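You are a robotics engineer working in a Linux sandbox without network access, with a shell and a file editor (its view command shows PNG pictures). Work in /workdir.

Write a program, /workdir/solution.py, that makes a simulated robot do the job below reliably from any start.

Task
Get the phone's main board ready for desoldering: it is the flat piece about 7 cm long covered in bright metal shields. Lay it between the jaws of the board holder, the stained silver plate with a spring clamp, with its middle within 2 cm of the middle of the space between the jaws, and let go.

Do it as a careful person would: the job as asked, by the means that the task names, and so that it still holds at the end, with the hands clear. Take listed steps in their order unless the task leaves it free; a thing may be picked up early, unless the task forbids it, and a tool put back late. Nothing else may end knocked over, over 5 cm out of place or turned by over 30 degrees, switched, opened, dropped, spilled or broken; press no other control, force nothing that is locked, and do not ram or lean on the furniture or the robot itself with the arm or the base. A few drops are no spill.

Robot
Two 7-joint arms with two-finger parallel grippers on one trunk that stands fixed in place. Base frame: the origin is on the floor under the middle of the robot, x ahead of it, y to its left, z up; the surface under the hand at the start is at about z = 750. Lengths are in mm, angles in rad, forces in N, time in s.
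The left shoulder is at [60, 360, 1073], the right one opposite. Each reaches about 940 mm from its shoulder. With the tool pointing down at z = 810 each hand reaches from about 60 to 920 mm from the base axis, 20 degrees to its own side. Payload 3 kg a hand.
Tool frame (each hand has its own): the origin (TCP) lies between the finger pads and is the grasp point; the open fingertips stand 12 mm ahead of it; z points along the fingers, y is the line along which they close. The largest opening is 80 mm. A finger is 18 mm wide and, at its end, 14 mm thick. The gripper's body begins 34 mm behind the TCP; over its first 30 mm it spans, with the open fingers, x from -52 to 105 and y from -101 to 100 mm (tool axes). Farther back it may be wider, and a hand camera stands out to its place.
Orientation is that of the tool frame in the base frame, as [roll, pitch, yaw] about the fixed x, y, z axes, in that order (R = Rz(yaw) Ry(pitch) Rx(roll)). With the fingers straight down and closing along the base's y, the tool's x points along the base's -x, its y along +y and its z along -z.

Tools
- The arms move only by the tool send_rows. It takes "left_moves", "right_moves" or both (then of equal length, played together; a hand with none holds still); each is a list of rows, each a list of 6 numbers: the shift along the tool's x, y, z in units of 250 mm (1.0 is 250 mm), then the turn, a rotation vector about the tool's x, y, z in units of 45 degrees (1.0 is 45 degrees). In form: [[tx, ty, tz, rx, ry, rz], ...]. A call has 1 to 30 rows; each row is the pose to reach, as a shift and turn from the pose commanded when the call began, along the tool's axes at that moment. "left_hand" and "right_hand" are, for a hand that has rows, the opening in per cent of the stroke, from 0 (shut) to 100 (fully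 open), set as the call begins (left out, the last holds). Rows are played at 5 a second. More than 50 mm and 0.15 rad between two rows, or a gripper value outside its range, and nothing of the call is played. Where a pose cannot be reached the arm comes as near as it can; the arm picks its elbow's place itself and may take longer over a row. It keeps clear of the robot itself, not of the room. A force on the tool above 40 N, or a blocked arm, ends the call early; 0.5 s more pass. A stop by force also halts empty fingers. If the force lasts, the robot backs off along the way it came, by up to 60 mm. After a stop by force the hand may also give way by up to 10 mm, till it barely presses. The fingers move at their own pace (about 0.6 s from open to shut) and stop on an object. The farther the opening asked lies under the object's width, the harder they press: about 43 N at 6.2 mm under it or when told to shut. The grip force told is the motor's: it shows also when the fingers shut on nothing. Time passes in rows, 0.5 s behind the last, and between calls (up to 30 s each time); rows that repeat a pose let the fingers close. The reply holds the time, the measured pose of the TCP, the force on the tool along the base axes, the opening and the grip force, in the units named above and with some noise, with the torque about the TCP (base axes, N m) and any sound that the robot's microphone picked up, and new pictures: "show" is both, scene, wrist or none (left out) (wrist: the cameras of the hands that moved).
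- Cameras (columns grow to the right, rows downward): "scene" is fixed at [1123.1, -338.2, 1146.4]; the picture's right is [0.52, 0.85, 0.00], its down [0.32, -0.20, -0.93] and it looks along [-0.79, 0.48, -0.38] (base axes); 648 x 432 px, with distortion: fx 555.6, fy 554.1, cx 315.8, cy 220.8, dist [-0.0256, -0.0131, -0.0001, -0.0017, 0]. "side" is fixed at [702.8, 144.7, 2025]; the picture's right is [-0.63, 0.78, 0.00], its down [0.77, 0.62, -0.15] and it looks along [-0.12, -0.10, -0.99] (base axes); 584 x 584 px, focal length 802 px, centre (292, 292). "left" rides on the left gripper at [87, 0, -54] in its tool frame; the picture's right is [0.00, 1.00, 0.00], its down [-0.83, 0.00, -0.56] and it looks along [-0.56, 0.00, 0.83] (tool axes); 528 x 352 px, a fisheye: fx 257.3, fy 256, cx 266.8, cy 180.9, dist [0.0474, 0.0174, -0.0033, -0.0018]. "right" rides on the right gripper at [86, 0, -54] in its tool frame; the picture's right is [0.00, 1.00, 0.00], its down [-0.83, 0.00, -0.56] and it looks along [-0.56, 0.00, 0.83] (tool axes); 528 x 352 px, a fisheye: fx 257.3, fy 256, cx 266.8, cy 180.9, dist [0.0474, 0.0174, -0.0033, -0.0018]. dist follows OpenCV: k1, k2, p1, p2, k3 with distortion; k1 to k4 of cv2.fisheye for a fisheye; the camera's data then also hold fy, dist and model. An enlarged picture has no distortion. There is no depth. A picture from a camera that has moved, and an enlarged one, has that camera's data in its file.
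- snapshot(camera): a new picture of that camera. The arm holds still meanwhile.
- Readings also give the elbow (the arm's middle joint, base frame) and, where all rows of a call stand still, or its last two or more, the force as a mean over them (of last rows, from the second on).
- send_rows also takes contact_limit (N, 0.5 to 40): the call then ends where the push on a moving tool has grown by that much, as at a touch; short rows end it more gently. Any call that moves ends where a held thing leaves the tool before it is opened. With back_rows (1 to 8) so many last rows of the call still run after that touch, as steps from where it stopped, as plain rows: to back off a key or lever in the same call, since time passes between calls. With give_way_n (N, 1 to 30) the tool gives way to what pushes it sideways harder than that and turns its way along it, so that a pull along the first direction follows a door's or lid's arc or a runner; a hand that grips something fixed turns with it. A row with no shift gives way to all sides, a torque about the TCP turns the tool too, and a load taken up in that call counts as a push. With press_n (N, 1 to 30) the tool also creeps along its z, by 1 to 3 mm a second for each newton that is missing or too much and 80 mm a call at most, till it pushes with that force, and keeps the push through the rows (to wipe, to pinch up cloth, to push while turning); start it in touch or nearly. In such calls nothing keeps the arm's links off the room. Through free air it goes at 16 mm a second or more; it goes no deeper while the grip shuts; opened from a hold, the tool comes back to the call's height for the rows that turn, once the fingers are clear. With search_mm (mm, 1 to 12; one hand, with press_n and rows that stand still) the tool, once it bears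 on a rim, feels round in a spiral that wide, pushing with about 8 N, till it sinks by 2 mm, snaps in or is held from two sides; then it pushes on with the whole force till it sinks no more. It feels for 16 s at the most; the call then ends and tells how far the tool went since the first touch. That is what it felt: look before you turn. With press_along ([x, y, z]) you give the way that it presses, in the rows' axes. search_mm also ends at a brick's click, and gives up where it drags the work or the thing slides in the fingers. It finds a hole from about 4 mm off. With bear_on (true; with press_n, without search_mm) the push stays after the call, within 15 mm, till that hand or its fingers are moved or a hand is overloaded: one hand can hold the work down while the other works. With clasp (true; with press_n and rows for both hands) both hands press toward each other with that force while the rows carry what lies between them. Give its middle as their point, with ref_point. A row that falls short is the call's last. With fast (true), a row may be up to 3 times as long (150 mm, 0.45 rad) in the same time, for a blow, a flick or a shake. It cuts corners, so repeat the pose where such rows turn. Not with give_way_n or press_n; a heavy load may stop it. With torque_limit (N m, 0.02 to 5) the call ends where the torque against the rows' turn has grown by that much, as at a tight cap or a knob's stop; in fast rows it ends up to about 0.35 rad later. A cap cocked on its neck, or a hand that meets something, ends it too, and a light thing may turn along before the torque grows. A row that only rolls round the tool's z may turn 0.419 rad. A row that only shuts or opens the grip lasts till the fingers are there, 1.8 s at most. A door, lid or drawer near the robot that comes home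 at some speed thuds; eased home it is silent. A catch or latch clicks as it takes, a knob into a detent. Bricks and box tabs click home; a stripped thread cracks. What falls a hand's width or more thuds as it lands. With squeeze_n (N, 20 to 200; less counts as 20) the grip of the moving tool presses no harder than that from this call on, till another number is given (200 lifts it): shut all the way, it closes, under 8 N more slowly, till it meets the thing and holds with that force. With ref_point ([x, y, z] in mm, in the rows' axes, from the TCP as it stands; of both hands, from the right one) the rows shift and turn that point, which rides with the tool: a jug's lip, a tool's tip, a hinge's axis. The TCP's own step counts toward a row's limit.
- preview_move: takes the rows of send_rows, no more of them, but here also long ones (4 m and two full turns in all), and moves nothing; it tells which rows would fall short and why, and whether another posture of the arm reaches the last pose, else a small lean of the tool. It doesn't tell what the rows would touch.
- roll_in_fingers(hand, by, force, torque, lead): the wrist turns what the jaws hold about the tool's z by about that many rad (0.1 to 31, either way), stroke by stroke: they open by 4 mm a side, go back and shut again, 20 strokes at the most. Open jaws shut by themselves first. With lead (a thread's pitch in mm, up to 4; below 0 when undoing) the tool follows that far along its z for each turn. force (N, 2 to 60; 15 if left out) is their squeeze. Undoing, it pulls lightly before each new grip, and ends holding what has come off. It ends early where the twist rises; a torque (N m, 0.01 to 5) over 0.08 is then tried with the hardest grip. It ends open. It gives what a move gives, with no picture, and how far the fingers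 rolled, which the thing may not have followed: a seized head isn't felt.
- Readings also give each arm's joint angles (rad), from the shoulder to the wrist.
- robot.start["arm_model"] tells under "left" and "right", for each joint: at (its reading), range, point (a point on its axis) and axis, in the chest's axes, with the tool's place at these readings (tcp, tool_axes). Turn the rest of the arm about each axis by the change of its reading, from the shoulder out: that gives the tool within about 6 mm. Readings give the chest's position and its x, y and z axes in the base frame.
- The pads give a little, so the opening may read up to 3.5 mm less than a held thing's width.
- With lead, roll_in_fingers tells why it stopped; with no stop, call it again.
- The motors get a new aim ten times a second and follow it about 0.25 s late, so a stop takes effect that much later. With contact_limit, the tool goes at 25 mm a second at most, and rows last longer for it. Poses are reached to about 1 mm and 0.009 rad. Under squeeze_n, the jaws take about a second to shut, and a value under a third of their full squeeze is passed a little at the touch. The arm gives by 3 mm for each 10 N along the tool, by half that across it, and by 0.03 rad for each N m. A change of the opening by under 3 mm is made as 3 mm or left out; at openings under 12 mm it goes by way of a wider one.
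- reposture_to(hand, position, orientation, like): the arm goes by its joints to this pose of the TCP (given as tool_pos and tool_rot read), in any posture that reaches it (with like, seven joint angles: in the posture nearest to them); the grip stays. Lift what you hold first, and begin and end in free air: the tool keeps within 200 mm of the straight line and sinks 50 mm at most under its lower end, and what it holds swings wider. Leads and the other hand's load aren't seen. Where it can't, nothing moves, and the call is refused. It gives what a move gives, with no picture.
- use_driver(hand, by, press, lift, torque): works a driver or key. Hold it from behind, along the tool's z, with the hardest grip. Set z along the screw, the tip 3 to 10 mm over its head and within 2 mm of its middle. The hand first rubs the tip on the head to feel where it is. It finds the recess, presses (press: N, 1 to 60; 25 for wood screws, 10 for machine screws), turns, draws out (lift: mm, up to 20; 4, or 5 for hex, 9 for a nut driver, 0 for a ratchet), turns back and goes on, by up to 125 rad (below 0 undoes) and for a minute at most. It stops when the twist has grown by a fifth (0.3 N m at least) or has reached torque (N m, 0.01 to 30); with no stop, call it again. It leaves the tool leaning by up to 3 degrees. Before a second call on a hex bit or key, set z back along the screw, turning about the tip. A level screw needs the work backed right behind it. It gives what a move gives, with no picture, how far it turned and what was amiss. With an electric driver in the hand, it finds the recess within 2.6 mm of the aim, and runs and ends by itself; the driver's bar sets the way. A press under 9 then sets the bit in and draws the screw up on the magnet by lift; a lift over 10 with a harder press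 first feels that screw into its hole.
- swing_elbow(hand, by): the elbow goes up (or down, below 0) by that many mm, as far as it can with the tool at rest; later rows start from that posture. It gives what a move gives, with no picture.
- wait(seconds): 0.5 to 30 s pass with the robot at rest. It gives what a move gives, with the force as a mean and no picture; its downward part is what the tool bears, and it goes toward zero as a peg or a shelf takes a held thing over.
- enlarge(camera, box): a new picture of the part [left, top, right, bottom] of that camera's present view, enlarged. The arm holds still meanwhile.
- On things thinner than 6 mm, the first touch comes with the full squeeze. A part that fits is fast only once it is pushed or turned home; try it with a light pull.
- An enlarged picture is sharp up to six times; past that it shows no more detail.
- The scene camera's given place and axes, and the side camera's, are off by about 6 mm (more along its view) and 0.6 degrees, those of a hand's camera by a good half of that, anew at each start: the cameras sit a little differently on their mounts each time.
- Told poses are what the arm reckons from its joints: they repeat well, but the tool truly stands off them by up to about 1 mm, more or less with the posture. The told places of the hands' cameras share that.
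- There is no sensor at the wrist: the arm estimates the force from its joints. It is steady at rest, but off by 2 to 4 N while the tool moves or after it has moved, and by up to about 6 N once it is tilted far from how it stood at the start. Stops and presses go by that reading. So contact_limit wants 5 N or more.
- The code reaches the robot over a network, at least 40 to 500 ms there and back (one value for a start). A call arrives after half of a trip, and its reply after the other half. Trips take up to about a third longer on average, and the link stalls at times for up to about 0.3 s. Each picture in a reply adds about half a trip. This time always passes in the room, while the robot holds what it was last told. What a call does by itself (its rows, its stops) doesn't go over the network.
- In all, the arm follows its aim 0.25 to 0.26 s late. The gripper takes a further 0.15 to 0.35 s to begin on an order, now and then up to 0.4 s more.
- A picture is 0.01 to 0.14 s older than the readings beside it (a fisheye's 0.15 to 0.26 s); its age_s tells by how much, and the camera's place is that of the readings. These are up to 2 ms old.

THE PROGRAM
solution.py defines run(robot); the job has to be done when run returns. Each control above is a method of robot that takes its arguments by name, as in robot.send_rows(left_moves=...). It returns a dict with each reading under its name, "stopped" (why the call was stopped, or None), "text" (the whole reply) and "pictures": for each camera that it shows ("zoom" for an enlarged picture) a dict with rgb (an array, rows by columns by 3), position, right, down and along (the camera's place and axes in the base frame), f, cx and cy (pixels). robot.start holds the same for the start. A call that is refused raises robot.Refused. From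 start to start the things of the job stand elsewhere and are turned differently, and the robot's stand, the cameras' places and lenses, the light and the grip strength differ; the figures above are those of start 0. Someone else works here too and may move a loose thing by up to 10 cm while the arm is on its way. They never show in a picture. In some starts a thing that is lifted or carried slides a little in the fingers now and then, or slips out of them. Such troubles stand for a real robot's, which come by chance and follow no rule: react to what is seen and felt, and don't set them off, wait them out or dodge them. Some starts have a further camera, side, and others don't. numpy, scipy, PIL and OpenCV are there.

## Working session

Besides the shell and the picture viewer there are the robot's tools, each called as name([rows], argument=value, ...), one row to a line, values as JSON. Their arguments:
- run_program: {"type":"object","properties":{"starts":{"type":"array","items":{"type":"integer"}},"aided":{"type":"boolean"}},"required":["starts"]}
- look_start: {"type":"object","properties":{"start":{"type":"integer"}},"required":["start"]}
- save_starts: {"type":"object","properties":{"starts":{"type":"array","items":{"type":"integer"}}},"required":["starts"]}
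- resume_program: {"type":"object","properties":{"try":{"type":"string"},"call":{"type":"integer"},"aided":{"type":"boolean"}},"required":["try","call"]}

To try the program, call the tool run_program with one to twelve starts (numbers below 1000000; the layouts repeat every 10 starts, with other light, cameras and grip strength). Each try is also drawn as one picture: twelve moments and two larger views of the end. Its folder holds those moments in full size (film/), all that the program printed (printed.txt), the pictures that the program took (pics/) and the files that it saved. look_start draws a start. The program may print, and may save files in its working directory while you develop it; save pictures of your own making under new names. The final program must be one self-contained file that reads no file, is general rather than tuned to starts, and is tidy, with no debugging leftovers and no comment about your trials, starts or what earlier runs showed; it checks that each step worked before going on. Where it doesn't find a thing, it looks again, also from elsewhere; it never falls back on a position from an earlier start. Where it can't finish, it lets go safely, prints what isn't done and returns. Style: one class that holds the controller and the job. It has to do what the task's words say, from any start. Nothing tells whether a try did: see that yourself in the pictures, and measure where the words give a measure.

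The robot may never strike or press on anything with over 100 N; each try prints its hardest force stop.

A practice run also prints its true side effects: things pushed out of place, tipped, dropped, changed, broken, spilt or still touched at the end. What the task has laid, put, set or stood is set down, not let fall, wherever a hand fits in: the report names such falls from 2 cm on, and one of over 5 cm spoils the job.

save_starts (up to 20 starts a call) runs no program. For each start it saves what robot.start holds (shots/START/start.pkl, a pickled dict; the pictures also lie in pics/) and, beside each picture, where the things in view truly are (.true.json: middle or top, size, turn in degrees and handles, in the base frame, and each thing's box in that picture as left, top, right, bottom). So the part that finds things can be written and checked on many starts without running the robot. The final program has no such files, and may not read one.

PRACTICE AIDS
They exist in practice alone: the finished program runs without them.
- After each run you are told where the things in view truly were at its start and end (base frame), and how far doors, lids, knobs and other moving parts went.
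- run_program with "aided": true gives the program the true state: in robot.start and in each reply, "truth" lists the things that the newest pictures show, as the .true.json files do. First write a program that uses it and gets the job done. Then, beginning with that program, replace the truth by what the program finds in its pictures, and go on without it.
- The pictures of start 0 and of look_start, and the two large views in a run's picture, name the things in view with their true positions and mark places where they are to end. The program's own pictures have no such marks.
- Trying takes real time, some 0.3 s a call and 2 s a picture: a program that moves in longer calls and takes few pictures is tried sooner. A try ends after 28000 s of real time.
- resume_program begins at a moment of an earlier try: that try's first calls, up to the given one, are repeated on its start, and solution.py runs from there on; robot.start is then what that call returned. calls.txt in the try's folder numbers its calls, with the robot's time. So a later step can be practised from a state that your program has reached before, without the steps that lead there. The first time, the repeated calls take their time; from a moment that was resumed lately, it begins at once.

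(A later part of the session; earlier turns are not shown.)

run_program(starts=[1,7,8,9], aided=true)

```text
start 1: the program ran to its end; ended at 58 s after 34 calls; force stops 0; side effects: none; picture: runs/011_start1/film.png
truly, at the start (base frame, mm): phone main board middle [588.0, -278.0, 754.0], turned -90.0 degrees; holder jaws top [543.0, 165.0, 772.0], turned -64.0 degrees; focus knob middle [661.0, 274.0, 965.0], turned to -0.2 degrees (shut -300.0, open 300.0); ring light thumbscrew middle [538.0, 307.0, 971.0], turned to -0.0 degrees (shut 0.0, open 360.0); zoom knob middle [522.0, 327.0, 997.0], turned to 0.0 degrees (shut 0.0, open 270.0); microscope head middle [562.0, 350.0, 1048.0], slid to -0.0 (shut -20.0, open 20.0); ring light switch middle [630.0, 388.0, 1023.0], turned to 44.0 degrees (shut 0.0, open 44.0); stencil case middle [512.0, -150.0, 754.0], turned -90.0 degrees; plastic pry pick middle [545.0, -150.0, 753.0], turned -90.0 degrees; flux syringe cap middle [529.0, -90.0, 762.0], turned 118.0 degrees; holder jaw middle [569.0, 178.0, 771.0], slid to -3.0 (shut -3.0, open 8.0); glue tube cap middle [666.0, 176.0, 776.0], turned 174.0 degrees; earpiece speaker middle [554.0, -102.0, 754.0], turned -89.0 degrees; grey screwdriver middle [528.0, -57.0, 761.0], turned 125.0 degrees; glue tube middle [672.0, 235.0, 772.0], turned 174.0 degrees; black screwdriver middle [644.0, 184.0, 768.0], turned -174.0 degrees
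truly, at the end (base frame, mm): phone main board middle [545.0, 162.0, 773.0], turned -64.0 degrees; holder jaws top [543.0, 165.0, 772.0], turned -64.0 degrees; toothbrush middle [525.0, 17.0, 758.0], turned 129.0 degrees; used wick piece middle [551.0, -14.0, 753.0], turned -90.0 degrees; soldering iron middle [471.0, 205.0, 764.0], turned 180.0 degrees; grey screwdriver middle [528.0, -57.0, 761.0], turned 125.0 degrees; board holder middle [560.0, 173.0, 769.0], turned -64.0 degrees; crumpled tissue middle [600.0, 40.0, 760.0]; holder jaw middle [572.0, 179.0, 771.0], slid to -0.0 (shut -3.0, open 8.0); zoom knob middle [522.0, 327.0, 997.0], turned to 0.0 degrees (shut 0.0, open 270.0); flux syringe cap middle [529.0, -90.0, 762.0], turned 118.0 degrees; steel spatula middle [608.0, 7.0, 755.0], turned 128.0 degrees; flux syringe middle [562.0, -72.0, 762.0], turned 118.0 degrees; copper wick end middle [550.0, 206.0, 765.0], turned to 0.0 degrees (shut -60.0, open 60.0); copper wick middle middle [540.0, 219.0, 764.0], turned to 0.2 degrees (shut -60.0, open 60.0); soldering iron cord middle [491.0, 95.0, 687.0]
truly, parts that move: focus knob turns from -300 (shut) to 300 (open) degrees: -0.2 at the start, -0.2 to -0.2 on the way, -0.2 at the end; ring light thumbscrew turns from 0 (shut) to 360 (open) degrees: -0 at the start, -0 to -0 on the way, -0 at the end; zoom knob turns from 0 (shut) to 270 (open) degrees: 0 at the start, 0 to 0 on the way, 0 at the end; microscope head slides from -20 (shut) to 20 (open) mm: -0 at the start, -0 to -0 on the way, -0 at the end; ring light switch turns from 0 (shut) to 44 (open) degrees: 44 at the start, 44 to 44 on the way, 44 at the end; holder jaw slides from -3 (shut) to 8 (open) mm: -3 at the start, -3 to 2 on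 the way, -0 at the end; tweezers arm turns from 0 (shut) to 3 (open) degrees: -0 at the start, -0 to -0 on the way, -0 at the end; copper wick end turns from -60 (shut) to 60 (open) degrees: 0 at the start, 0 to 0 on the way, 0 at the end
The board is clamped between the jaws of the holder.

start 7: the program ran to its end; ended at 62 s after 33 calls; force stops 0; side effects: none; picture: runs/011_start7/film.png
truly, at the start (base frame, mm): phone main board middle [617.0, -266.0, 754.0], turned -90.0 degrees; holder jaws top [543.0, 215.0, 772.0], turned -64.0 degrees; ring light thumbscrew middle [538.0, 357.0, 971.0], turned to -0.0 degrees (shut 0.0, open 360.0); zoom knob middle [522.0, 377.0, 997.0], turned to 0.0 degrees (shut 0.0, open 270.0); focus knob middle [661.0, 324.0, 965.0], turned to -0.2 degrees (shut -300.0, open 300.0); microscope head middle [562.0, 400.0, 1048.0], slid to -0.0 (shut -20.0, open 20.0); toothbrush middle [525.0, 67.0, 758.0], turned 129.0 degrees; holder jaw middle [569.0, 228.0, 771.0], slid to -3.0 (shut -3.0, open 8.0); board holder middle [560.0, 223.0, 769.0], turned -64.0 degrees; alcohol bottle cap middle [697.0, 12.0, 868.0], turned -138.0 degrees; soldering iron middle [471.0, 255.0, 764.0], turned 180.0 degrees; crumpled tissue middle [600.0, 90.0, 760.0]; copper wick end middle [550.0, 256.0, 765.0], turned to 0.0 degrees (shut -60.0, open 60.0); used wick piece middle [551.0, 36.0, 753.0], turned -90.0 degrees; copper wick middle middle [540.0, 269.0, 764.0], turned to 0.2 degrees (shut -60.0, open 60.0); copper wick root middle [528.0, 281.0, 763.0], turned to 2.2 degrees (shut -60.0, open 60.0)
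truly, at the end (base frame, mm): phone main board middle [545.0, 211.0, 773.0], turned -64.0 degrees; holder jaws top [543.0, 215.0, 772.0], turned -64.0 degrees; toothbrush middle [525.0, 67.0, 758.0], turned 129.0 degrees; grey screwdriver middle [528.0, -7.0, 761.0], turned 125.0 degrees; used wick piece middle [551.0, 36.0, 753.0], turned -90.0 degrees; flux syringe cap middle [529.0, -40.0, 762.0], turned 118.0 degrees; flux syringe middle [562.0, -22.0, 762.0], turned 118.0 degrees; crumpled tissue middle [600.0, 90.0, 760.0]; steel spatula middle [608.0, 57.0, 755.0], turned 128.0 degrees; earpiece speaker middle [554.0, -52.0, 754.0], turned -89.0 degrees; stencil case middle [512.0, -100.0, 754.0], turned -90.0 degrees; zoom knob middle [522.0, 377.0, 997.0], turned to 0.0 degrees (shut 0.0, open 270.0); soldering iron middle [471.0, 255.0, 764.0], turned 180.0 degrees; charging board middle [627.0, 14.0, 754.0], turned -90.0 degrees; board holder middle [560.0, 223.0, 769.0], turned -64.0 degrees; plastic pry pick middle [545.0, -100.0, 753.0], turned -90.0 degrees
truly, parts that move: ring light thumbscrew turns from 0 (shut) to 360 (open) degrees: -0 at the start, -0 to -0 on the way, -0 at the end; zoom knob turns from 0 (shut) to 270 (open) degrees: 0 at the start, 0 to 0 on the way, 0 at the end; focus knob turns from -300 (shut) to 300 (open) degrees: -0.2 at the start, -0.2 to -0.2 on the way, -0.2 at the end; microscope head slides from -20 (shut) to 20 (open) mm: -0 at the start, -0 to -0 on the way, -0 at the end; holder jaw slides from -3 (shut) to 8 (open) mm: -3 at the start, -3 to 1.5 on the way, -0 at the end; copper wick end turns from -60 (shut) to 60 (open) degrees: 0 at the start, 0 to 0 on the way, 0 at the end; copper wick middle turns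 from -60 (shut) to 60 (open) degrees: 0.2 at the start, 0.2 to 0.2 on the way, 0.2 at the end; copper wick root turns from -60 (shut) to 60 (open) degrees: 2.2 at the start, 2.2 to 2.2 on the way, 2.2 at the end
The board is clamped between the jaws of the holder.

start 8: the program ran to its end; ended at 63 s after 36 calls; force stops 0; side effects: none; picture: runs/011_start8/film.png
truly, at the start (base frame, mm): phone main board middle [616.0, -245.0, 754.0], turned -90.0 degrees; holder jaws top [543.0, 215.0, 772.0], turned -64.0 degrees; focus knob middle [661.0, 324.0, 965.0], turned to -0.2 degrees (shut -300.0, open 300.0); ring light thumbscrew middle [538.0, 357.0, 971.0], turned to -0.0 degrees (shut 0.0, open 360.0); microscope head middle [562.0, 400.0, 1048.0], slid to -0.0 (shut -20.0, open 20.0); zoom knob middle [522.0, 377.0, 997.0], turned to 0.0 degrees (shut 0.0, open 270.0); ring light switch middle [630.0, 438.0, 1023.0], turned to 44.0 degrees (shut 0.0, open 44.0); stencil case middle [512.0, -100.0, 754.0], turned -90.0 degrees; plastic pry pick middle [545.0, -100.0, 753.0], turned -90.0 degrees; flux syringe cap middle [529.0, -40.0, 762.0], turned 118.0 degrees; earpiece speaker middle [554.0, -52.0, 754.0], turned -89.0 degrees; grey screwdriver middle [528.0, -7.0, 761.0], turned 125.0 degrees; glue tube cap middle [666.0, 226.0, 776.0], turned 174.0 degrees; phone battery middle [617.0, -80.0, 760.0], turned -91.0 degrees; holder jaw middle [569.0, 228.0, 771.0], slid to -3.0 (shut -3.0, open 8.0); black screwdriver middle [644.0, 234.0, 768.0], turned -174.0 degrees
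truly, at the end (base frame, mm): phone main board middle [545.0, 212.0, 773.0], turned -65.0 degrees; holder jaws top [543.0, 215.0, 772.0], turned -64.0 degrees; toothbrush middle [525.0, 67.0, 758.0], turned 129.0 degrees; grey screwdriver middle [528.0, -7.0, 761.0], turned 125.0 degrees; used wick piece middle [551.0, 36.0, 753.0], turned -90.0 degrees; flux syringe cap middle [529.0, -40.0, 762.0], turned 118.0 degrees; flux syringe middle [562.0, -22.0, 762.0], turned 118.0 degrees; crumpled tissue middle [600.0, 90.0, 760.0]; steel spatula middle [608.0, 57.0, 755.0], turned 128.0 degrees; earpiece speaker middle [554.0, -52.0, 754.0], turned -89.0 degrees; stencil case middle [512.0, -100.0, 754.0], turned -90.0 degrees; zoom knob middle [522.0, 377.0, 997.0], turned to 0.0 degrees (shut 0.0, open 270.0); soldering iron middle [471.0, 255.0, 764.0], turned 180.0 degrees; charging board middle [627.0, 14.0, 754.0], turned -90.0 degrees; board holder middle [560.0, 223.0, 769.0], turned -64.0 degrees; plastic pry pick middle [545.0, -100.0, 753.0], turned -90.0 degrees
truly, parts that move: focus knob turns from -300 (shut) to 300 (open) degrees: -0.2 at the start, -0.2 to -0.2 on the way, -0.2 at the end; ring light thumbscrew turns from 0 (shut) to 360 (open) degrees: -0 at the start, -0 to -0 on the way, -0 at the end; microscope head slides from -20 (shut) to 20 (open) mm: -0 at the start, -0 to -0 on the way, -0 at the end; zoom knob turns from 0 (shut) to 270 (open) degrees: 0 at the start, 0 to 0 on the way, 0 at the end; ring light switch turns from 0 (shut) to 44 (open) degrees: 44 at the start, 44 to 44 on the way, 44 at the end; holder jaw slides from -3 (shut) to 8 (open) mm: -3 at the start, -3 to 2.6 on the way, -0 at the end; tweezers arm turns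 from 0 (shut) to 3 (open) degrees: -0 at the start, -0 to -0 on the way, -0 at the end; copper wick end turns from -60 (shut) to 60 (open) degrees: 0 at the start, 0 to 0 on the way, 0 at the end
The board is clamped between the jaws of the holder.

start 9: the program ran to its end; ended at 70 s after 37 calls; force stops 0; side effects: none; picture: runs/011_start9/film.png
truly, at the start (base frame, mm): phone main board middle [587.0, -168.0, 754.0], turned -90.0 degrees; holder jaws top [543.0, 265.0, 772.0], turned -64.0 degrees; ring light thumbscrew middle [538.0, 407.0, 971.0], turned to -0.0 degrees (shut 0.0, open 360.0); zoom knob middle [522.0, 427.0, 997.0], turned to 0.0 degrees (shut 0.0, open 270.0); microscope head middle [562.0, 450.0, 1048.0], slid to -0.0 (shut -20.0, open 20.0); focus knob middle [661.0, 374.0, 965.0], turned to -0.2 degrees (shut -300.0, open 300.0); soldering iron middle [471.0, 305.0, 764.0], turned 180.0 degrees; solder wick spool middle [511.0, 355.0, 764.0], turned -90.0 degrees; copper wick end middle [550.0, 306.0, 765.0], turned to 0.0 degrees (shut -60.0, open 60.0); holder jaw middle [569.0, 278.0, 771.0], slid to -3.0 (shut -3.0, open 8.0); board holder middle [560.0, 273.0, 769.0], turned -64.0 degrees; solder paste jar middle [566.0, 370.0, 775.0], turned 10.0 degrees; grey chip middle [596.0, 408.0, 761.0], turned -94.0 degrees; green chip middle [608.0, 394.0, 761.0], turned -94.0 degrees; paste jar lid middle [635.0, 369.0, 764.0], turned -90.0 degrees; black screwdriver middle [644.0, 284.0, 768.0], turned -174.0 degrees
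truly, at the end (base frame, mm): phone main board middle [546.0, 262.0, 773.0], turned -65.0 degrees; holder jaws top [544.0, 266.0, 772.0], turned -65.0 degrees; grey screwdriver middle [528.0, 43.0, 761.0], turned 125.0 degrees; flux syringe cap middle [529.0, 10.0, 762.0], turned 118.0 degrees; toothbrush middle [525.0, 117.0, 758.0], turned 129.0 degrees; used wick piece middle [551.0, 86.0, 753.0], turned -90.0 degrees; flux syringe middle [562.0, 28.0, 762.0], turned 118.0 degrees; earpiece speaker middle [554.0, -2.0, 754.0], turned -89.0 degrees; stencil case middle [512.0, -50.0, 754.0], turned -90.0 degrees; plastic pry pick middle [545.0, -50.0, 753.0], turned -90.0 degrees; steel spatula middle [608.0, 107.0, 755.0], turned 128.0 degrees; crumpled tissue middle [600.0, 140.0, 760.0]; charging board middle [627.0, 64.0, 754.0], turned -90.0 degrees; flex cable middle [633.0, 39.0, 755.0], turned -90.0 degrees; phone battery middle [617.0, -30.0, 760.0], turned -91.0 degrees; alcohol bottle cap middle [697.0, 62.0, 868.0], turned -138.0 degrees
truly, parts that move: ring light thumbscrew turns from 0 (shut) to 360 (open) degrees: -0 at the start, -0 to -0 on the way, -0 at the end; zoom knob turns from 0 (shut) to 270 (open) degrees: 0 at the start, 0 to 0 on the way, 0 at the end; microscope head slides from -20 (shut) to 20 (open) mm: -0 at the start, -0 to -0 on the way, -0 at the end; focus knob turns from -300 (shut) to 300 (open) degrees: -0.2 at the start, -0.2 to -0.2 on the way, -0.2 at the end; copper wick end turns from -60 (shut) to 60 (open) degrees: 0 at the start, 0 to 0 on the way, 0 at the end; holder jaw slides from -3 (shut) to 8 (open) mm: -3 at the start, -3 to 2.4 on the way, -0 at the end; plate temperature dial turns from 0 (shut) to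 270 (open) degrees: 0 at the start, 0 to 0 on the way, 0 at the end; copper wick root turns from -60 (shut) to 60 (open) degrees: 2.2 at the start, 2.2 to 2.2 on the way, 2.2 at the end
The board is clamped between the jaws of the holder.
```

run_program(starts=[10,11,12,13,14,15,16,17], aided=true)

```text
start 10: the program ran to its end; ended at 99 s after 54 calls; force stops 1, the hardest at 40 N; side effects: none; picture: runs/012_start10/film.png
truly, at the start (base frame, mm): phone main board middle [612.0, -195.0, 754.0], turned -90.0 degrees; holder jaws top [543.0, 265.0, 772.0], turned -64.0 degrees; focus knob middle [661.0, 374.0, 965.0], turned to -0.2 degrees (shut -300.0, open 300.0); ring light thumbscrew middle [538.0, 407.0, 971.0], turned to -0.0 degrees (shut 0.0, open 360.0); zoom knob middle [522.0, 427.0, 997.0], turned to 0.0 degrees (shut 0.0, open 270.0); microscope head middle [562.0, 450.0, 1048.0], slid to -0.0 (shut -20.0, open 20.0); glue tube cap middle [666.0, 276.0, 776.0], turned 174.0 degrees; alcohol bottle cap middle [697.0, 62.0, 868.0], turned -138.0 degrees; black screwdriver middle [644.0, 285.0, 768.0], turned -174.0 degrees; holder jaw middle [569.0, 278.0, 771.0], slid to -3.0 (shut -3.0, open 8.0); glue tube middle [672.0, 335.0, 772.0], turned 174.0 degrees; clear dust cap middle [731.0, 220.0, 771.0], turned -85.0 degrees; remover needle cap middle [706.0, 325.0, 772.0], turned 57.0 degrees; glue remover bottle middle [737.0, 304.0, 772.0], turned 57.0 degrees; board holder middle [560.0, 273.0, 769.0], turned -64.0 degrees; steel dipping dish middle [705.0, -310.0, 764.0], turned -90.0 degrees
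truly, at the end (base frame, mm): phone main board middle [545.0, 261.0, 773.0], turned -64.0 degrees; holder jaws top [543.0, 265.0, 772.0], turned -64.0 degrees; grey screwdriver middle [528.0, 43.0, 761.0], turned 125.0 degrees; flux syringe cap middle [529.0, 10.0, 762.0], turned 118.0 degrees; toothbrush middle [525.0, 117.0, 758.0], turned 129.0 degrees; used wick piece middle [551.0, 86.0, 753.0], turned -90.0 degrees; flux syringe middle [562.0, 28.0, 762.0], turned 118.0 degrees; earpiece speaker middle [554.0, -2.0, 754.0], turned -89.0 degrees; stencil case middle [512.0, -50.0, 754.0], turned -90.0 degrees; plastic pry pick middle [545.0, -50.0, 753.0], turned -90.0 degrees; steel spatula middle [608.0, 107.0, 755.0], turned 128.0 degrees; crumpled tissue middle [600.0, 140.0, 760.0]; charging board middle [627.0, 64.0, 754.0], turned -90.0 degrees; flex cable middle [633.0, 39.0, 755.0], turned -90.0 degrees; alcohol bottle cap middle [697.0, 62.0, 868.0], turned -138.0 degrees; phone battery middle [617.0, -30.0, 760.0], turned -91.0 degrees
truly, parts that move: focus knob turns from -300 (shut) to 300 (open) degrees: -0.2 at the start, -0.2 to -0.2 on the way, -0.2 at the end; ring light thumbscrew turns from 0 (shut) to 360 (open) degrees: -0 at the start, -0 to -0 on the way, -0 at the end; zoom knob turns from 0 (shut) to 270 (open) degrees: 0 at the start, 0 to 0 on the way, 0 at the end; microscope head slides from -20 (shut) to 20 (open) mm: -0 at the start, -0 to -0 on the way, -0 at the end; holder jaw slides from -3 (shut) to 8 (open) mm: -3 at the start, -3 to 2.1 on the way, -0.1 at the end; iron temperature dial turns from 0 (shut) to 270 (open) degrees: 180 at the start, 180 to 180 on the way, 180 at the end; plate temperature dial turns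 from 0 (shut) to 270 (open) degrees: 0 at the start, 0 to 0 on the way, 0 at the end; copper wick root turns from -60 (shut) to 60 (open) degrees: 2.2 at the start, 2.2 to 2.2 on the way, 2.2 at the end
The board is clamped between the jaws of the holder.

start 11: the program ran to its end; ended at 65 s after 46 calls; force stops 1, the hardest at 40 N; side effects: none; picture: runs/012_start11/film.png
truly, at the start (base frame, mm): phone main board middle [588.0, -278.0, 754.0], turned -90.0 degrees; holder jaws top [543.0, 165.0, 772.0], turned -64.0 degrees; ring light thumbscrew middle [538.0, 307.0, 971.0], turned to -0.0 degrees (shut 0.0, open 360.0); zoom knob middle [522.0, 327.0, 997.0], turned to 0.0 degrees (shut 0.0, open 270.0); focus knob middle [661.0, 274.0, 965.0], turned to -0.2 degrees (shut -300.0, open 300.0); microscope head middle [562.0, 350.0, 1048.0], slid to -0.0 (shut -20.0, open 20.0); holder jaw middle [569.0, 178.0, 771.0], slid to -3.0 (shut -3.0, open 8.0); soldering iron middle [471.0, 205.0, 764.0], turned 180.0 degrees; board holder middle [560.0, 173.0, 769.0], turned -64.0 degrees; solder wick spool middle [511.0, 255.0, 764.0], turned -90.0 degrees; solder paste jar middle [566.0, 270.0, 775.0], turned 10.0 degrees; toothbrush middle [525.0, 17.0, 758.0], turned 129.0 degrees; black screwdriver middle [644.0, 184.0, 768.0], turned -174.0 degrees; crumpled tissue middle [600.0, 40.0, 760.0]; glue tube cap middle [666.0, 176.0, 776.0], turned 174.0 degrees; used wick piece middle [551.0, -14.0, 753.0], turned -90.0 degrees
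truly, at the end (base frame, mm): phone main board middle [588.0, -280.0, 754.0], turned -90.0 degrees; holder jaws top [543.0, 165.0, 772.0], turned -64.0 degrees; stencil case middle [512.0, -150.0, 754.0], turned -90.0 degrees; plastic pry pick middle [545.0, -150.0, 753.0], turned -90.0 degrees; zoom knob middle [522.0, 327.0, 997.0], turned to 0.0 degrees (shut 0.0, open 270.0); flux syringe cap middle [529.0, -90.0, 762.0], turned 118.0 degrees; earpiece speaker middle [554.0, -102.0, 754.0], turned -89.0 degrees; grey screwdriver middle [528.0, -57.0, 761.0], turned 125.0 degrees; ring light thumbscrew middle [538.0, 307.0, 971.0], turned to -0.0 degrees (shut 0.0, open 360.0); phone battery middle [617.0, -130.0, 760.0], turned -91.0 degrees; flux syringe middle [562.0, -72.0, 762.0], turned 118.0 degrees; opened phone middle [628.0, -132.0, 757.0], turned -91.0 degrees; microscope head middle [562.0, 350.0, 1048.0], slid to -0.0 (shut -20.0, open 20.0); used wick piece middle [551.0, -14.0, 753.0], turned -90.0 degrees; marker pen middle [703.0, -178.0, 757.0], turned -1.0 degrees; flex cable middle [633.0, -61.0, 755.0], turned -90.0 degrees
truly, parts that move: ring light thumbscrew turns from 0 (shut) to 360 (open) degrees: -0 at the start, -0 to -0 on the way, -0 at the end; zoom knob turns from 0 (shut) to 270 (open) degrees: 0 at the start, 0 to 0 on the way, 0 at the end; focus knob turns from -300 (shut) to 300 (open) degrees: -0.2 at the start, -0.2 to -0.2 on the way, -0.2 at the end; microscope head slides from -20 (shut) to 20 (open) mm: -0 at the start, -0 to -0 on the way, -0 at the end; holder jaw slides from -3 (shut) to 8 (open) mm: -3 at the start, -3 to -3 on the way, -3 at the end; copper wick end turns from -60 (shut) to 60 (open) degrees: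 0 at the start, 0 to 0 on the way, 0 at the end; copper wick middle turns from -60 (shut) to 60 (open) degrees: 0.2 at the start, 0.2 to 0.2 on the way, 0.2 at the end; tweezers arm turns from 0 (shut) to 3 (open) degrees: -0 at the start, -0 to -0 on the way, -0 at the end
Trying again: the board is not seen in the hand
Trying again: the board is not seen in the hand
Trying again: the board is not seen in the hand
Trying again: the board is not seen in the hand
Trying again: the board is not seen in the hand
Trying again: the board is not seen in the hand
Trying again: the board is not seen in the hand
Trying again: the board is not seen in the hand
Not done: the board is not between the jaws of the holder.

start 12: the program ran to its end; ended at 163 s after 96 calls; force stops 4, the hardest at 40 N; side effects: none; picture: runs/012_start12/film.png
truly, at the start (base frame, mm): phone main board middle [607.0, -195.0, 754.0], turned -90.0 degrees; holder jaws top [543.0, 265.0, 772.0], turned -64.0 degrees; focus knob middle [661.0, 374.0, 965.0], turned to -0.2 degrees (shut -300.0, open 300.0); ring light thumbscrew middle [538.0, 407.0, 971.0], turned to -0.0 degrees (shut 0.0, open 360.0); zoom knob middle [522.0, 427.0, 997.0], turned to 0.0 degrees (shut 0.0, open 270.0); microscope head middle [562.0, 450.0, 1048.0], slid to -0.0 (shut -20.0, open 20.0); stencil case middle [512.0, -50.0, 754.0], turned -90.0 degrees; plastic pry pick middle [545.0, -50.0, 753.0], turned -90.0 degrees; flux syringe cap middle [529.0, 10.0, 762.0], turned 118.0 degrees; holder jaw middle [569.0, 278.0, 771.0], slid to -3.0 (shut -3.0, open 8.0); earpiece speaker middle [554.0, -2.0, 754.0], turned -89.0 degrees; phone battery middle [617.0, -30.0, 760.0],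 turned -91.0 degrees; board holder middle [560.0, 273.0, 769.0], turned -64.0 degrees; grey screwdriver middle [528.0, 43.0, 761.0], turned 125.0 degrees; alcohol bottle cap middle [697.0, 62.0, 868.0], turned -138.0 degrees; opened phone middle [629.0, -32.0, 757.0], turned -91.0 degrees
truly, at the end (base frame, mm): phone main board middle [569.0, -172.0, 754.0], turned -88.0 degrees; holder jaws top [543.0, 265.0, 772.0], turned -64.0 degrees; stencil case middle [512.0, -50.0, 754.0], turned -90.0 degrees; plastic pry pick middle [545.0, -50.0, 753.0], turned -90.0 degrees; flux syringe cap middle [529.0, 10.0, 762.0], turned 118.0 degrees; earpiece speaker middle [554.0, -2.0, 754.0], turned -89.0 degrees; grey screwdriver middle [528.0, 43.0, 761.0], turned 125.0 degrees; phone battery middle [617.0, -30.0, 760.0], turned -91.0 degrees; flux syringe middle [562.0, 28.0, 762.0], turned 118.0 degrees; opened phone middle [629.0, -32.0, 757.0], turned -91.0 degrees; used wick piece middle [551.0, 86.0, 753.0], turned -90.0 degrees; marker pen middle [703.0, -78.0, 757.0], turned -1.0 degrees; flex cable middle [633.0, 39.0, 755.0], turned -90.0 degrees; toothbrush middle [525.0, 117.0, 758.0], turned 129.0 degrees; charging board middle [627.0, 64.0, 754.0], turned -90.0 degrees; vibration motor middle [681.0, 7.0, 754.0], turned -90.0 degrees
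truly, parts that move: focus knob turns from -300 (shut) to 300 (open) degrees: -0.2 at the start, -0.2 to -0.2 on the way, -0.2 at the end; ring light thumbscrew turns from 0 (shut) to 360 (open) degrees: -0 at the start, -0 to -0 on the way, -0 at the end; zoom knob turns from 0 (shut) to 270 (open) degrees: 0 at the start, 0 to 0 on the way, 0 at the end; microscope head slides from -20 (shut) to 20 (open) mm: -0 at the start, -0 to -0 on the way, -0 at the end; holder jaw slides from -3 (shut) to 8 (open) mm: -3 at the start, -3 to -3 on the way, -3 at the end; copper wick end turns from -60 (shut) to 60 (open) degrees: 0 at the start, 0 to 0 on the way, 0 at the end; copper wick root turns from -60 (shut) to 60 (open) degrees: 2.2 at the start, 2.2 to 2.2 on the way, 2.2 at the end; plate temperature dial turns from 0 (shut) to 270 (open) degrees: 0 at the start, 0 to 0 on the way, 0 at the end
Trying again: stopped in row 7 (right hand): the held thing left the tool; the commanded pose is now the measured one
Trying again: stopped in row 2 (left hand): the force on the tool passed its limit at 40 N (the readings are from after the stop); the commanded pose is now the measured one
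Trying again: the fingers have not closed on the board's edges
Trying again: stopped in row 2 (left hand): the force on the tool passed its limit at 40 N (the readings are from after the stop); the commanded pose is now the measured one
Trying again: the board is not seen in the hand
Trying again: the board is not seen in the hand
Trying again: the board is not seen in the hand
Not done: the board is not between the jaws of the holder.

start 13: the program ran to its end; ended at 58 s after 46 calls; force stops 1, the hardest at 40 N; side effects: none; picture: runs/012_start13/film.png
truly, at the start (base frame, mm): phone main board middle [584.0, -218.0, 754.0], turned -90.0 degrees; holder jaws top [543.0, 215.0, 772.0], turned -64.0 degrees; focus knob middle [661.0, 324.0, 965.0], turned to -0.2 degrees (shut -300.0, open 300.0); ring light thumbscrew middle [538.0, 357.0, 971.0], turned to -0.0 degrees (shut 0.0, open 360.0); microscope head middle [562.0, 400.0, 1048.0], slid to -0.0 (shut -20.0, open 20.0); zoom knob middle [522.0, 377.0, 997.0], turned to 0.0 degrees (shut 0.0, open 270.0); ring light switch middle [630.0, 439.0, 1023.0], turned to 44.0 degrees (shut 0.0, open 44.0); stencil case middle [512.0, -100.0, 754.0], turned -90.0 degrees; plastic pry pick middle [545.0, -100.0, 753.0], turned -90.0 degrees; flux syringe cap middle [529.0, -40.0, 762.0], turned 118.0 degrees; glue tube cap middle [666.0, 226.0, 776.0], turned 174.0 degrees; earpiece speaker middle [554.0, -52.0, 754.0], turned -89.0 degrees; holder jaw middle [569.0, 228.0, 771.0], slid to -3.0 (shut -3.0, open 8.0); black screwdriver middle [644.0, 235.0, 768.0], turned -174.0 degrees; phone battery middle [617.0, -80.0, 760.0], turned -91.0 degrees; grey screwdriver middle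 [528.0, -7.0, 761.0], turned 125.0 degrees
truly, at the end (base frame, mm): phone main board middle [582.0, -216.0, 754.0], turned -90.0 degrees; holder jaws top [543.0, 215.0, 772.0], turned -64.0 degrees; stencil case middle [512.0, -100.0, 754.0], turned -90.0 degrees; plastic pry pick middle [545.0, -100.0, 753.0], turned -90.0 degrees; flux syringe cap middle [529.0, -40.0, 762.0], turned 118.0 degrees; zoom knob middle [522.0, 377.0, 997.0], turned to 0.0 degrees (shut 0.0, open 270.0); earpiece speaker middle [554.0, -52.0, 754.0], turned -89.0 degrees; grey screwdriver middle [528.0, -7.0, 761.0], turned 125.0 degrees; ring light thumbscrew middle [538.0, 357.0, 971.0], turned to -0.0 degrees (shut 0.0, open 360.0); phone battery middle [617.0, -80.0, 760.0], turned -91.0 degrees; flux syringe middle [562.0, -22.0, 762.0], turned 118.0 degrees; opened phone middle [629.0, -82.0, 757.0], turned -91.0 degrees; microscope head middle [562.0, 400.0, 1048.0], slid to -0.0 (shut -20.0, open 20.0); soldering iron middle [471.0, 255.0, 764.0], turned 180.0 degrees; used wick piece middle [551.0, 36.0, 753.0], turned -90.0 degrees; marker pen middle [703.0, -128.0, 757.0], turned -1.0 degrees
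truly, parts that move: focus knob turns from -300 (shut) to 300 (open) degrees: -0.2 at the start, -0.2 to -0.2 on the way, -0.2 at the end; ring light thumbscrew turns from 0 (shut) to 360 (open) degrees: -0 at the start, -0 to -0 on the way, -0 at the end; microscope head slides from -20 (shut) to 20 (open) mm: -0 at the start, -0 to -0 on the way, -0 at the end; zoom knob turns from 0 (shut) to 270 (open) degrees: 0 at the start, 0 to 0 on the way, 0 at the end; ring light switch turns from 0 (shut) to 44 (open) degrees: 44 at the start, 44 to 44 on the way, 44 at the end; holder jaw slides from -3 (shut) to 8 (open) mm: -3 at the start, -3 to -3 on the way, -3 at the end; tweezers arm turns from 0 (shut) to 3 (open) degrees: -0 at the start, -0 to -0 on the way, -0 at the end
Trying again: the board is not seen in the hand
Trying again: the board is not seen in the hand
Trying again: the board is not seen in the hand
Trying again: the board is not seen in the hand
Trying again: the board is not seen in the hand
Trying again: the board is not seen in the hand
Trying again: the board is not seen in the hand
Trying again: the board is not seen in the hand
Not done: the board is not between the jaws of the holder.

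start 14: the program ran to its end; ended at 77 s after 45 calls; force stops 1, the hardest at 40 N; side effects: none; picture: runs/012_start14/film.png
truly, at the start (base frame, mm): phone main board middle [581.0, -258.0, 754.0], turned -90.0 degrees; holder jaws top [543.0, 215.0, 772.0], turned -64.0 degrees; focus knob middle [661.0, 324.0, 965.0], turned to -0.2 degrees (shut -300.0, open 300.0); zoom knob middle [522.0, 377.0, 997.0], turned to 0.0 degrees (shut 0.0, open 270.0); holder jaw middle [569.0, 228.0, 771.0], slid to -3.0 (shut -3.0, open 8.0); glue tube cap middle [666.0, 226.0, 776.0], turned 174.0 degrees; black screwdriver middle [644.0, 234.0, 768.0], turned -174.0 degrees; board holder middle [560.0, 223.0, 769.0], turned -64.0 degrees; copper wick end middle [550.0, 256.0, 765.0], turned to 0.0 degrees (shut -60.0, open 60.0); copper wick middle middle [540.0, 269.0, 764.0], turned to 0.2 degrees (shut -60.0, open 60.0); microscope head middle [562.0, 400.0, 1048.0], slid to -0.0 (shut -20.0, open 20.0); glue tube middle [672.0, 285.0, 772.0], turned 174.0 degrees; copper wick root middle [528.0, 281.0, 763.0], turned to 2.2 degrees (shut -60.0, open 60.0); solder paste jar middle [566.0, 320.0, 775.0], turned 10.0 degrees; remover needle cap middle [706.0, 275.0, 772.0], turned 57.0 degrees; crumpled tissue middle [600.0, 90.0, 760.0]
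truly, at the end (base frame, mm): phone main board middle [545.0, 211.0, 773.0], turned -65.0 degrees; holder jaws top [543.0, 215.0, 772.0], turned -64.0 degrees; toothbrush middle [525.0, 67.0, 758.0], turned 129.0 degrees; grey screwdriver middle [528.0, -7.0, 761.0], turned 125.0 degrees; used wick piece middle [551.0, 36.0, 753.0], turned -90.0 degrees; flux syringe cap middle [529.0, -40.0, 762.0], turned 118.0 degrees; flux syringe middle [562.0, -22.0, 762.0], turned 118.0 degrees; crumpled tissue middle [600.0, 90.0, 760.0]; steel spatula middle [608.0, 57.0, 755.0], turned 128.0 degrees; earpiece speaker middle [554.0, -52.0, 754.0], turned -89.0 degrees; stencil case middle [512.0, -100.0, 754.0], turned -90.0 degrees; zoom knob middle [522.0, 377.0, 997.0], turned to 0.0 degrees (shut 0.0, open 270.0); soldering iron middle [471.0, 255.0, 764.0], turned 180.0 degrees; charging board middle [627.0, 14.0, 754.0], turned -90.0 degrees; board holder middle [560.0, 223.0, 769.0], turned -64.0 degrees; plastic pry pick middle [545.0, -100.0, 753.0], turned -90.0 degrees
truly, parts that move: focus knob turns from -300 (shut) to 300 (open) degrees: -0.2 at the start, -0.2 to -0.2 on the way, -0.2 at the end; zoom knob turns from 0 (shut) to 270 (open) degrees: 0 at the start, 0 to 0 on the way, 0 at the end; holder jaw slides from -3 (shut) to 8 (open) mm: -3 at the start, -3 to 1.6 on the way, -0 at the end; copper wick end turns from -60 (shut) to 60 (open) degrees: 0 at the start, 0 to 0 on the way, 0 at the end; copper wick middle turns from -60 (shut) to 60 (open) degrees: 0.2 at the start, 0.2 to 0.2 on the way, 0.2 at the end; microscope head slides from -20 (shut) to 20 (open) mm: -0 at the start, -0 to -0 on the way, -0 at the end; copper wick root turns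 from -60 (shut) to 60 (open) degrees: 2.2 at the start, 2.2 to 2.2 on the way, 2.2 at the end; tweezers arm turns from 0 (shut) to 3 (open) degrees: -0 at the start, -0 to -0 on the way, -0 at the end
Trying again: the board has moved
The board is clamped between the jaws of the holder.

start 15: the program ran to its end; ended at 159 s after 85 calls; force stops 0; side effects: none; picture: runs/012_start15/film.png
truly, at the start (base frame, mm): phone main board middle [543.0, -255.0, 754.0], turned -90.0 degrees; holder jaws top [493.0, 215.0, 772.0], turned -64.0 degrees; focus knob middle [611.0, 324.0, 965.0], turned to -0.2 degrees (shut -300.0, open 300.0); ring light thumbscrew middle [488.0, 357.0, 971.0], turned to -0.0 degrees (shut 0.0, open 360.0); alcohol bottle cap middle [647.0, 12.0, 868.0], turned -138.0 degrees; zoom knob middle [472.0, 377.0, 997.0], turned to 0.0 degrees (shut 0.0, open 270.0); holder jaw middle [519.0, 228.0, 771.0], slid to -3.0 (shut -3.0, open 8.0); board holder middle [510.0, 223.0, 769.0], turned -64.0 degrees; crumpled tissue middle [550.0, 90.0, 760.0]; microscope head middle [512.0, 400.0, 1048.0], slid to -0.0 (shut -20.0, open 20.0); toothbrush middle [475.0, 67.0, 758.0], turned 129.0 degrees; black screwdriver middle [594.0, 235.0, 768.0], turned -174.0 degrees; glue tube cap middle [616.0, 226.0, 776.0], turned 174.0 degrees; steel spatula middle [558.0, 57.0, 755.0], turned 128.0 degrees; charging socket middle [617.0, 117.0, 754.0], turned -90.0 degrees; used wick piece middle [501.0, 36.0, 753.0], turned -90.0 degrees
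truly, at the end (base frame, mm): phone main board middle [579.0, -181.0, 754.0], turned -99.0 degrees; holder jaws top [493.0, 215.0, 772.0], turned -64.0 degrees; stencil case middle [462.0, -100.0, 754.0], turned -90.0 degrees; plastic pry pick middle [495.0, -100.0, 753.0], turned -90.0 degrees; zoom knob middle [472.0, 377.0, 997.0], turned to 0.0 degrees (shut 0.0, open 270.0); flux syringe cap middle [479.0, -40.0, 762.0], turned 118.0 degrees; phone battery middle [568.0, -99.0, 759.0], turned -93.0 degrees; earpiece speaker middle [504.0, -52.0, 754.0], turned -89.0 degrees; opened phone middle [580.0, -102.0, 757.0], turned -92.0 degrees; grey screwdriver middle [478.0, -7.0, 761.0], turned 125.0 degrees; flux syringe middle [512.0, -22.0, 762.0], turned 118.0 degrees; microscope head middle [512.0, 400.0, 1048.0], slid to -0.0 (shut -20.0, open 20.0); marker pen middle [654.0, -118.0, 757.0], turned 0.0 degrees; flex cable middle [583.0, -11.0, 755.0], turned -90.0 degrees; soldering iron middle [421.0, 255.0, 764.0], turned 180.0 degrees; alcohol bottle cap middle [647.0, 12.0, 868.0], turned -138.0 degrees
truly, parts that move: focus knob turns from -300 (shut) to 300 (open) degrees: -0.2 at the start, -0.2 to -0.2 on the way, -0.2 at the end; ring light thumbscrew turns from 0 (shut) to 360 (open) degrees: -0 at the start, -0 to -0 on the way, -0 at the end; zoom knob turns from 0 (shut) to 270 (open) degrees: 0 at the start, 0 to 0 on the way, 0 at the end; holder jaw slides from -3 (shut) to 8 (open) mm: -3 at the start, -3 to -3 on the way, -3 at the end; microscope head slides from -20 (shut) to 20 (open) mm: -0 at the start, -0 to -0 on the way, -0 at the end; copper wick root turns from -60 (shut) to 60 (open) degrees: 2.2 at the start, 2.2 to 2.2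 on the way, 2.2 at the end; copper wick middle turns from -60 (shut) to 60 (open) degrees: 0.2 at the start, 0.2 to 0.2 on the way, 0.2 at the end; tweezers arm turns from 0 (shut) to 3 (open) degrees: -0 at the start, -0 to -0 on the way, -0 at the end
Trying again: the board has moved
Trying again: the fingers have not closed on the board's edges
Trying again: the fingers have not closed on the board's edges
Trying again: the fingers have not closed on the board's edges
Trying again: the fingers have not closed on the board's edges
Trying again: the fingers have not closed on the board's edges
Trying again: the fingers have not closed on the board's edges
Trying again: the fingers have not closed on the board's edges
Not done: the board is not between the jaws of the holder.

start 16: the program ran to its end; ended at 118 s after 76 calls; force stops 2, the hardest at 40 N; side effects: none; picture: runs/012_start16/film.png
truly, at the start (base frame, mm): phone main board middle [609.0, -259.0, 754.0], turned -90.0 degrees; holder jaws top [543.0, 165.0, 772.0], turned -64.0 degrees; ring light thumbscrew middle [538.0, 307.0, 971.0], turned to -0.0 degrees (shut 0.0, open 360.0); zoom knob middle [522.0, 327.0, 997.0], turned to 0.0 degrees (shut 0.0, open 270.0); microscope head middle [562.0, 350.0, 1048.0], slid to -0.0 (shut -20.0, open 20.0); focus knob middle [661.0, 274.0, 965.0], turned to -0.2 degrees (shut -300.0, open 300.0); soldering iron middle [471.0, 205.0, 764.0], turned 180.0 degrees; board holder middle [560.0, 173.0, 769.0], turned -64.0 degrees; holder jaw middle [569.0, 178.0, 771.0], slid to -3.0 (shut -3.0, open 8.0); solder wick spool middle [511.0, 255.0, 764.0], turned -90.0 degrees; solder paste jar middle [566.0, 270.0, 775.0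], turned 10.0 degrees; toothbrush middle [525.0, 17.0, 758.0], turned 129.0 degrees; black screwdriver middle [644.0, 185.0, 768.0], turned -174.0 degrees; crumpled tissue middle [600.0, 40.0, 760.0]; glue tube cap middle [666.0, 176.0, 776.0], turned 174.0 degrees; green chip middle [608.0, 294.0, 761.0], turned -94.0 degrees
truly, at the end (base frame, mm): phone main board middle [545.0, 162.0, 773.0], turned -64.0 degrees; holder jaws top [543.0, 165.0, 772.0], turned -64.0 degrees; toothbrush middle [525.0, 17.0, 758.0], turned 129.0 degrees; soldering iron middle [471.0, 205.0, 764.0], turned 180.0 degrees; used wick piece middle [551.0, -14.0, 753.0], turned -90.0 degrees; grey screwdriver middle [528.0, -57.0, 761.0], turned 125.0 degrees; board holder middle [560.0, 173.0, 769.0], turned -64.0 degrees; crumpled tissue middle [600.0, 40.0, 760.0]; holder jaw middle [572.0, 179.0, 771.0], slid to -0.0 (shut -3.0, open 8.0); zoom knob middle [522.0, 327.0, 997.0], turned to 0.0 degrees (shut 0.0, open 270.0); flux syringe cap middle [529.0, -90.0, 762.0], turned 118.0 degrees; steel spatula middle [608.0, 7.0, 755.0], turned 128.0 degrees; flux syringe middle [562.0, -72.0, 762.0], turned 118.0 degrees; copper wick end middle [550.0, 206.0, 765.0], turned to 0.0 degrees (shut -60.0, open 60.0); copper wick middle middle [540.0, 220.0, 764.0], turned to 0.2 degrees (shut -60.0, open 60.0); soldering iron cord middle [491.0, 95.0, 687.0]
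truly, parts that move: ring light thumbscrew turns from 0 (shut) to 360 (open) degrees: -0 at the start, -0 to -0 on the way, -0 at the end; zoom knob turns from 0 (shut) to 270 (open) degrees: 0 at the start, 0 to 0 on the way, 0 at the end; microscope head slides from -20 (shut) to 20 (open) mm: -0 at the start, -0 to -0 on the way, -0 at the end; focus knob turns from -300 (shut) to 300 (open) degrees: -0.2 at the start, -0.2 to -0.2 on the way, -0.2 at the end; holder jaw slides from -3 (shut) to 8 (open) mm: -3 at the start, -3 to 1.7 on the way, -0 at the end; tweezers arm turns from 0 (shut) to 3 (open) degrees: -0 at the start, -0 to -0 on the way, -0 at the end; copper wick end turns from -60 (shut) to 60 (open) degrees: 0 at the start, 0 to 0 on the way, 0 at the end; copper wick middle turns from -60 (shut) to 60 (open) degrees: 0.2 at the start, 0.2 to 0.2 on the way, 0.2 at the end
Trying again: the fingers have not closed on the board's edges
Trying again: stopped in row 7 (right hand): the held thing left the tool; the commanded pose is now the measured one
Trying again: the board is not seen in the hand
Trying again: stopped in row 7 (right hand): the held thing left the tool; the commanded pose is now the measured one
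Trying again: the board is not seen in the hand
The board is clamped between the jaws of the holder.

start 17: the program ran to its end; ended at 59 s after 33 calls; force stops 0; side effects: none; picture: runs/012_start17/film.png
truly, at the start (base frame, mm): phone main board middle [617.0, -266.0, 754.0], turned -90.0 degrees; holder jaws top [543.0, 215.0, 772.0], turned -64.0 degrees; focus knob middle [661.0, 324.0, 965.0], turned to -0.2 degrees (shut -300.0, open 300.0); ring light thumbscrew middle [538.0, 357.0, 971.0], turned to -0.0 degrees (shut 0.0, open 360.0); zoom knob middle [522.0, 377.0, 997.0], turned to 0.0 degrees (shut 0.0, open 270.0); holder jaw middle [569.0, 228.0, 771.0], slid to -3.0 (shut -3.0, open 8.0); black screwdriver middle [644.0, 234.0, 768.0], turned -174.0 degrees; glue tube cap middle [666.0, 226.0, 776.0], turned 174.0 degrees; board holder middle [560.0, 223.0, 769.0], turned -64.0 degrees; alcohol bottle cap middle [697.0, 12.0, 868.0], turned -138.0 degrees; copper wick end middle [550.0, 256.0, 765.0], turned to 0.0 degrees (shut -60.0, open 60.0); crumpled tissue middle [600.0, 90.0, 760.0]; microscope head middle [562.0, 400.0, 1048.0], slid to -0.0 (shut -20.0, open 20.0); copper wick middle middle [540.0, 269.0, 764.0], turned to 0.2 degrees (shut -60.0, open 60.0); charging socket middle [667.0, 117.0, 754.0], turned -90.0 degrees; glue tube middle [672.0, 285.0, 772.0], turned 174.0 degrees
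truly, at the end (base frame, mm): phone main board middle [545.0, 212.0, 773.0], turned -65.0 degrees; holder jaws top [544.0, 215.0, 772.0], turned -64.0 degrees; toothbrush middle [525.0, 67.0, 758.0], turned 129.0 degrees; grey screwdriver middle [528.0, -7.0, 761.0], turned 125.0 degrees; used wick piece middle [551.0, 36.0, 753.0], turned -90.0 degrees; flux syringe cap middle [529.0, -40.0, 762.0], turned 118.0 degrees; flux syringe middle [562.0, -22.0, 762.0], turned 118.0 degrees; crumpled tissue middle [600.0, 90.0, 760.0]; steel spatula middle [608.0, 57.0, 755.0], turned 128.0 degrees; earpiece speaker middle [554.0, -52.0, 754.0], turned -89.0 degrees; stencil case middle [512.0, -100.0, 754.0], turned -90.0 degrees; zoom knob middle [522.0, 377.0, 997.0], turned to 0.0 degrees (shut 0.0, open 270.0); soldering iron middle [471.0, 255.0, 764.0], turned 180.0 degrees; charging board middle [627.0, 14.0, 754.0], turned -90.0 degrees; board holder middle [560.0, 223.0, 769.0], turned -64.0 degrees; plastic pry pick middle [545.0, -100.0, 753.0], turned -90.0 degrees
truly, parts that move: focus knob turns from -300 (shut) to 300 (open) degrees: -0.2 at the start, -0.2 to -0.2 on the way, -0.2 at the end; ring light thumbscrew turns from 0 (shut) to 360 (open) degrees: -0 at the start, -0 to -0 on the way, -0 at the end; zoom knob turns from 0 (shut) to 270 (open) degrees: 0 at the start, 0 to 0 on the way, 0 at the end; holder jaw slides from -3 (shut) to 8 (open) mm: -3 at the start, -3 to 1.6 on the way, -0 at the end; copper wick end turns from -60 (shut) to 60 (open) degrees: 0 at the start, 0 to 0 on the way, 0 at the end; microscope head slides from -20 (shut) to 20 (open) mm: -0 at the start, -0 to -0 on the way, -0 at the end; copper wick middle turns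 from -60 (shut) to 60 (open) degrees: 0.2 at the start, 0.2 to 0.2 on the way, 0.2 at the end; tweezers arm turns from 0 (shut) to 3 (open) degrees: -0 at the start, -0 to -0 on the way, -0 at the end
The board is clamped between the jaws of the holder.
```

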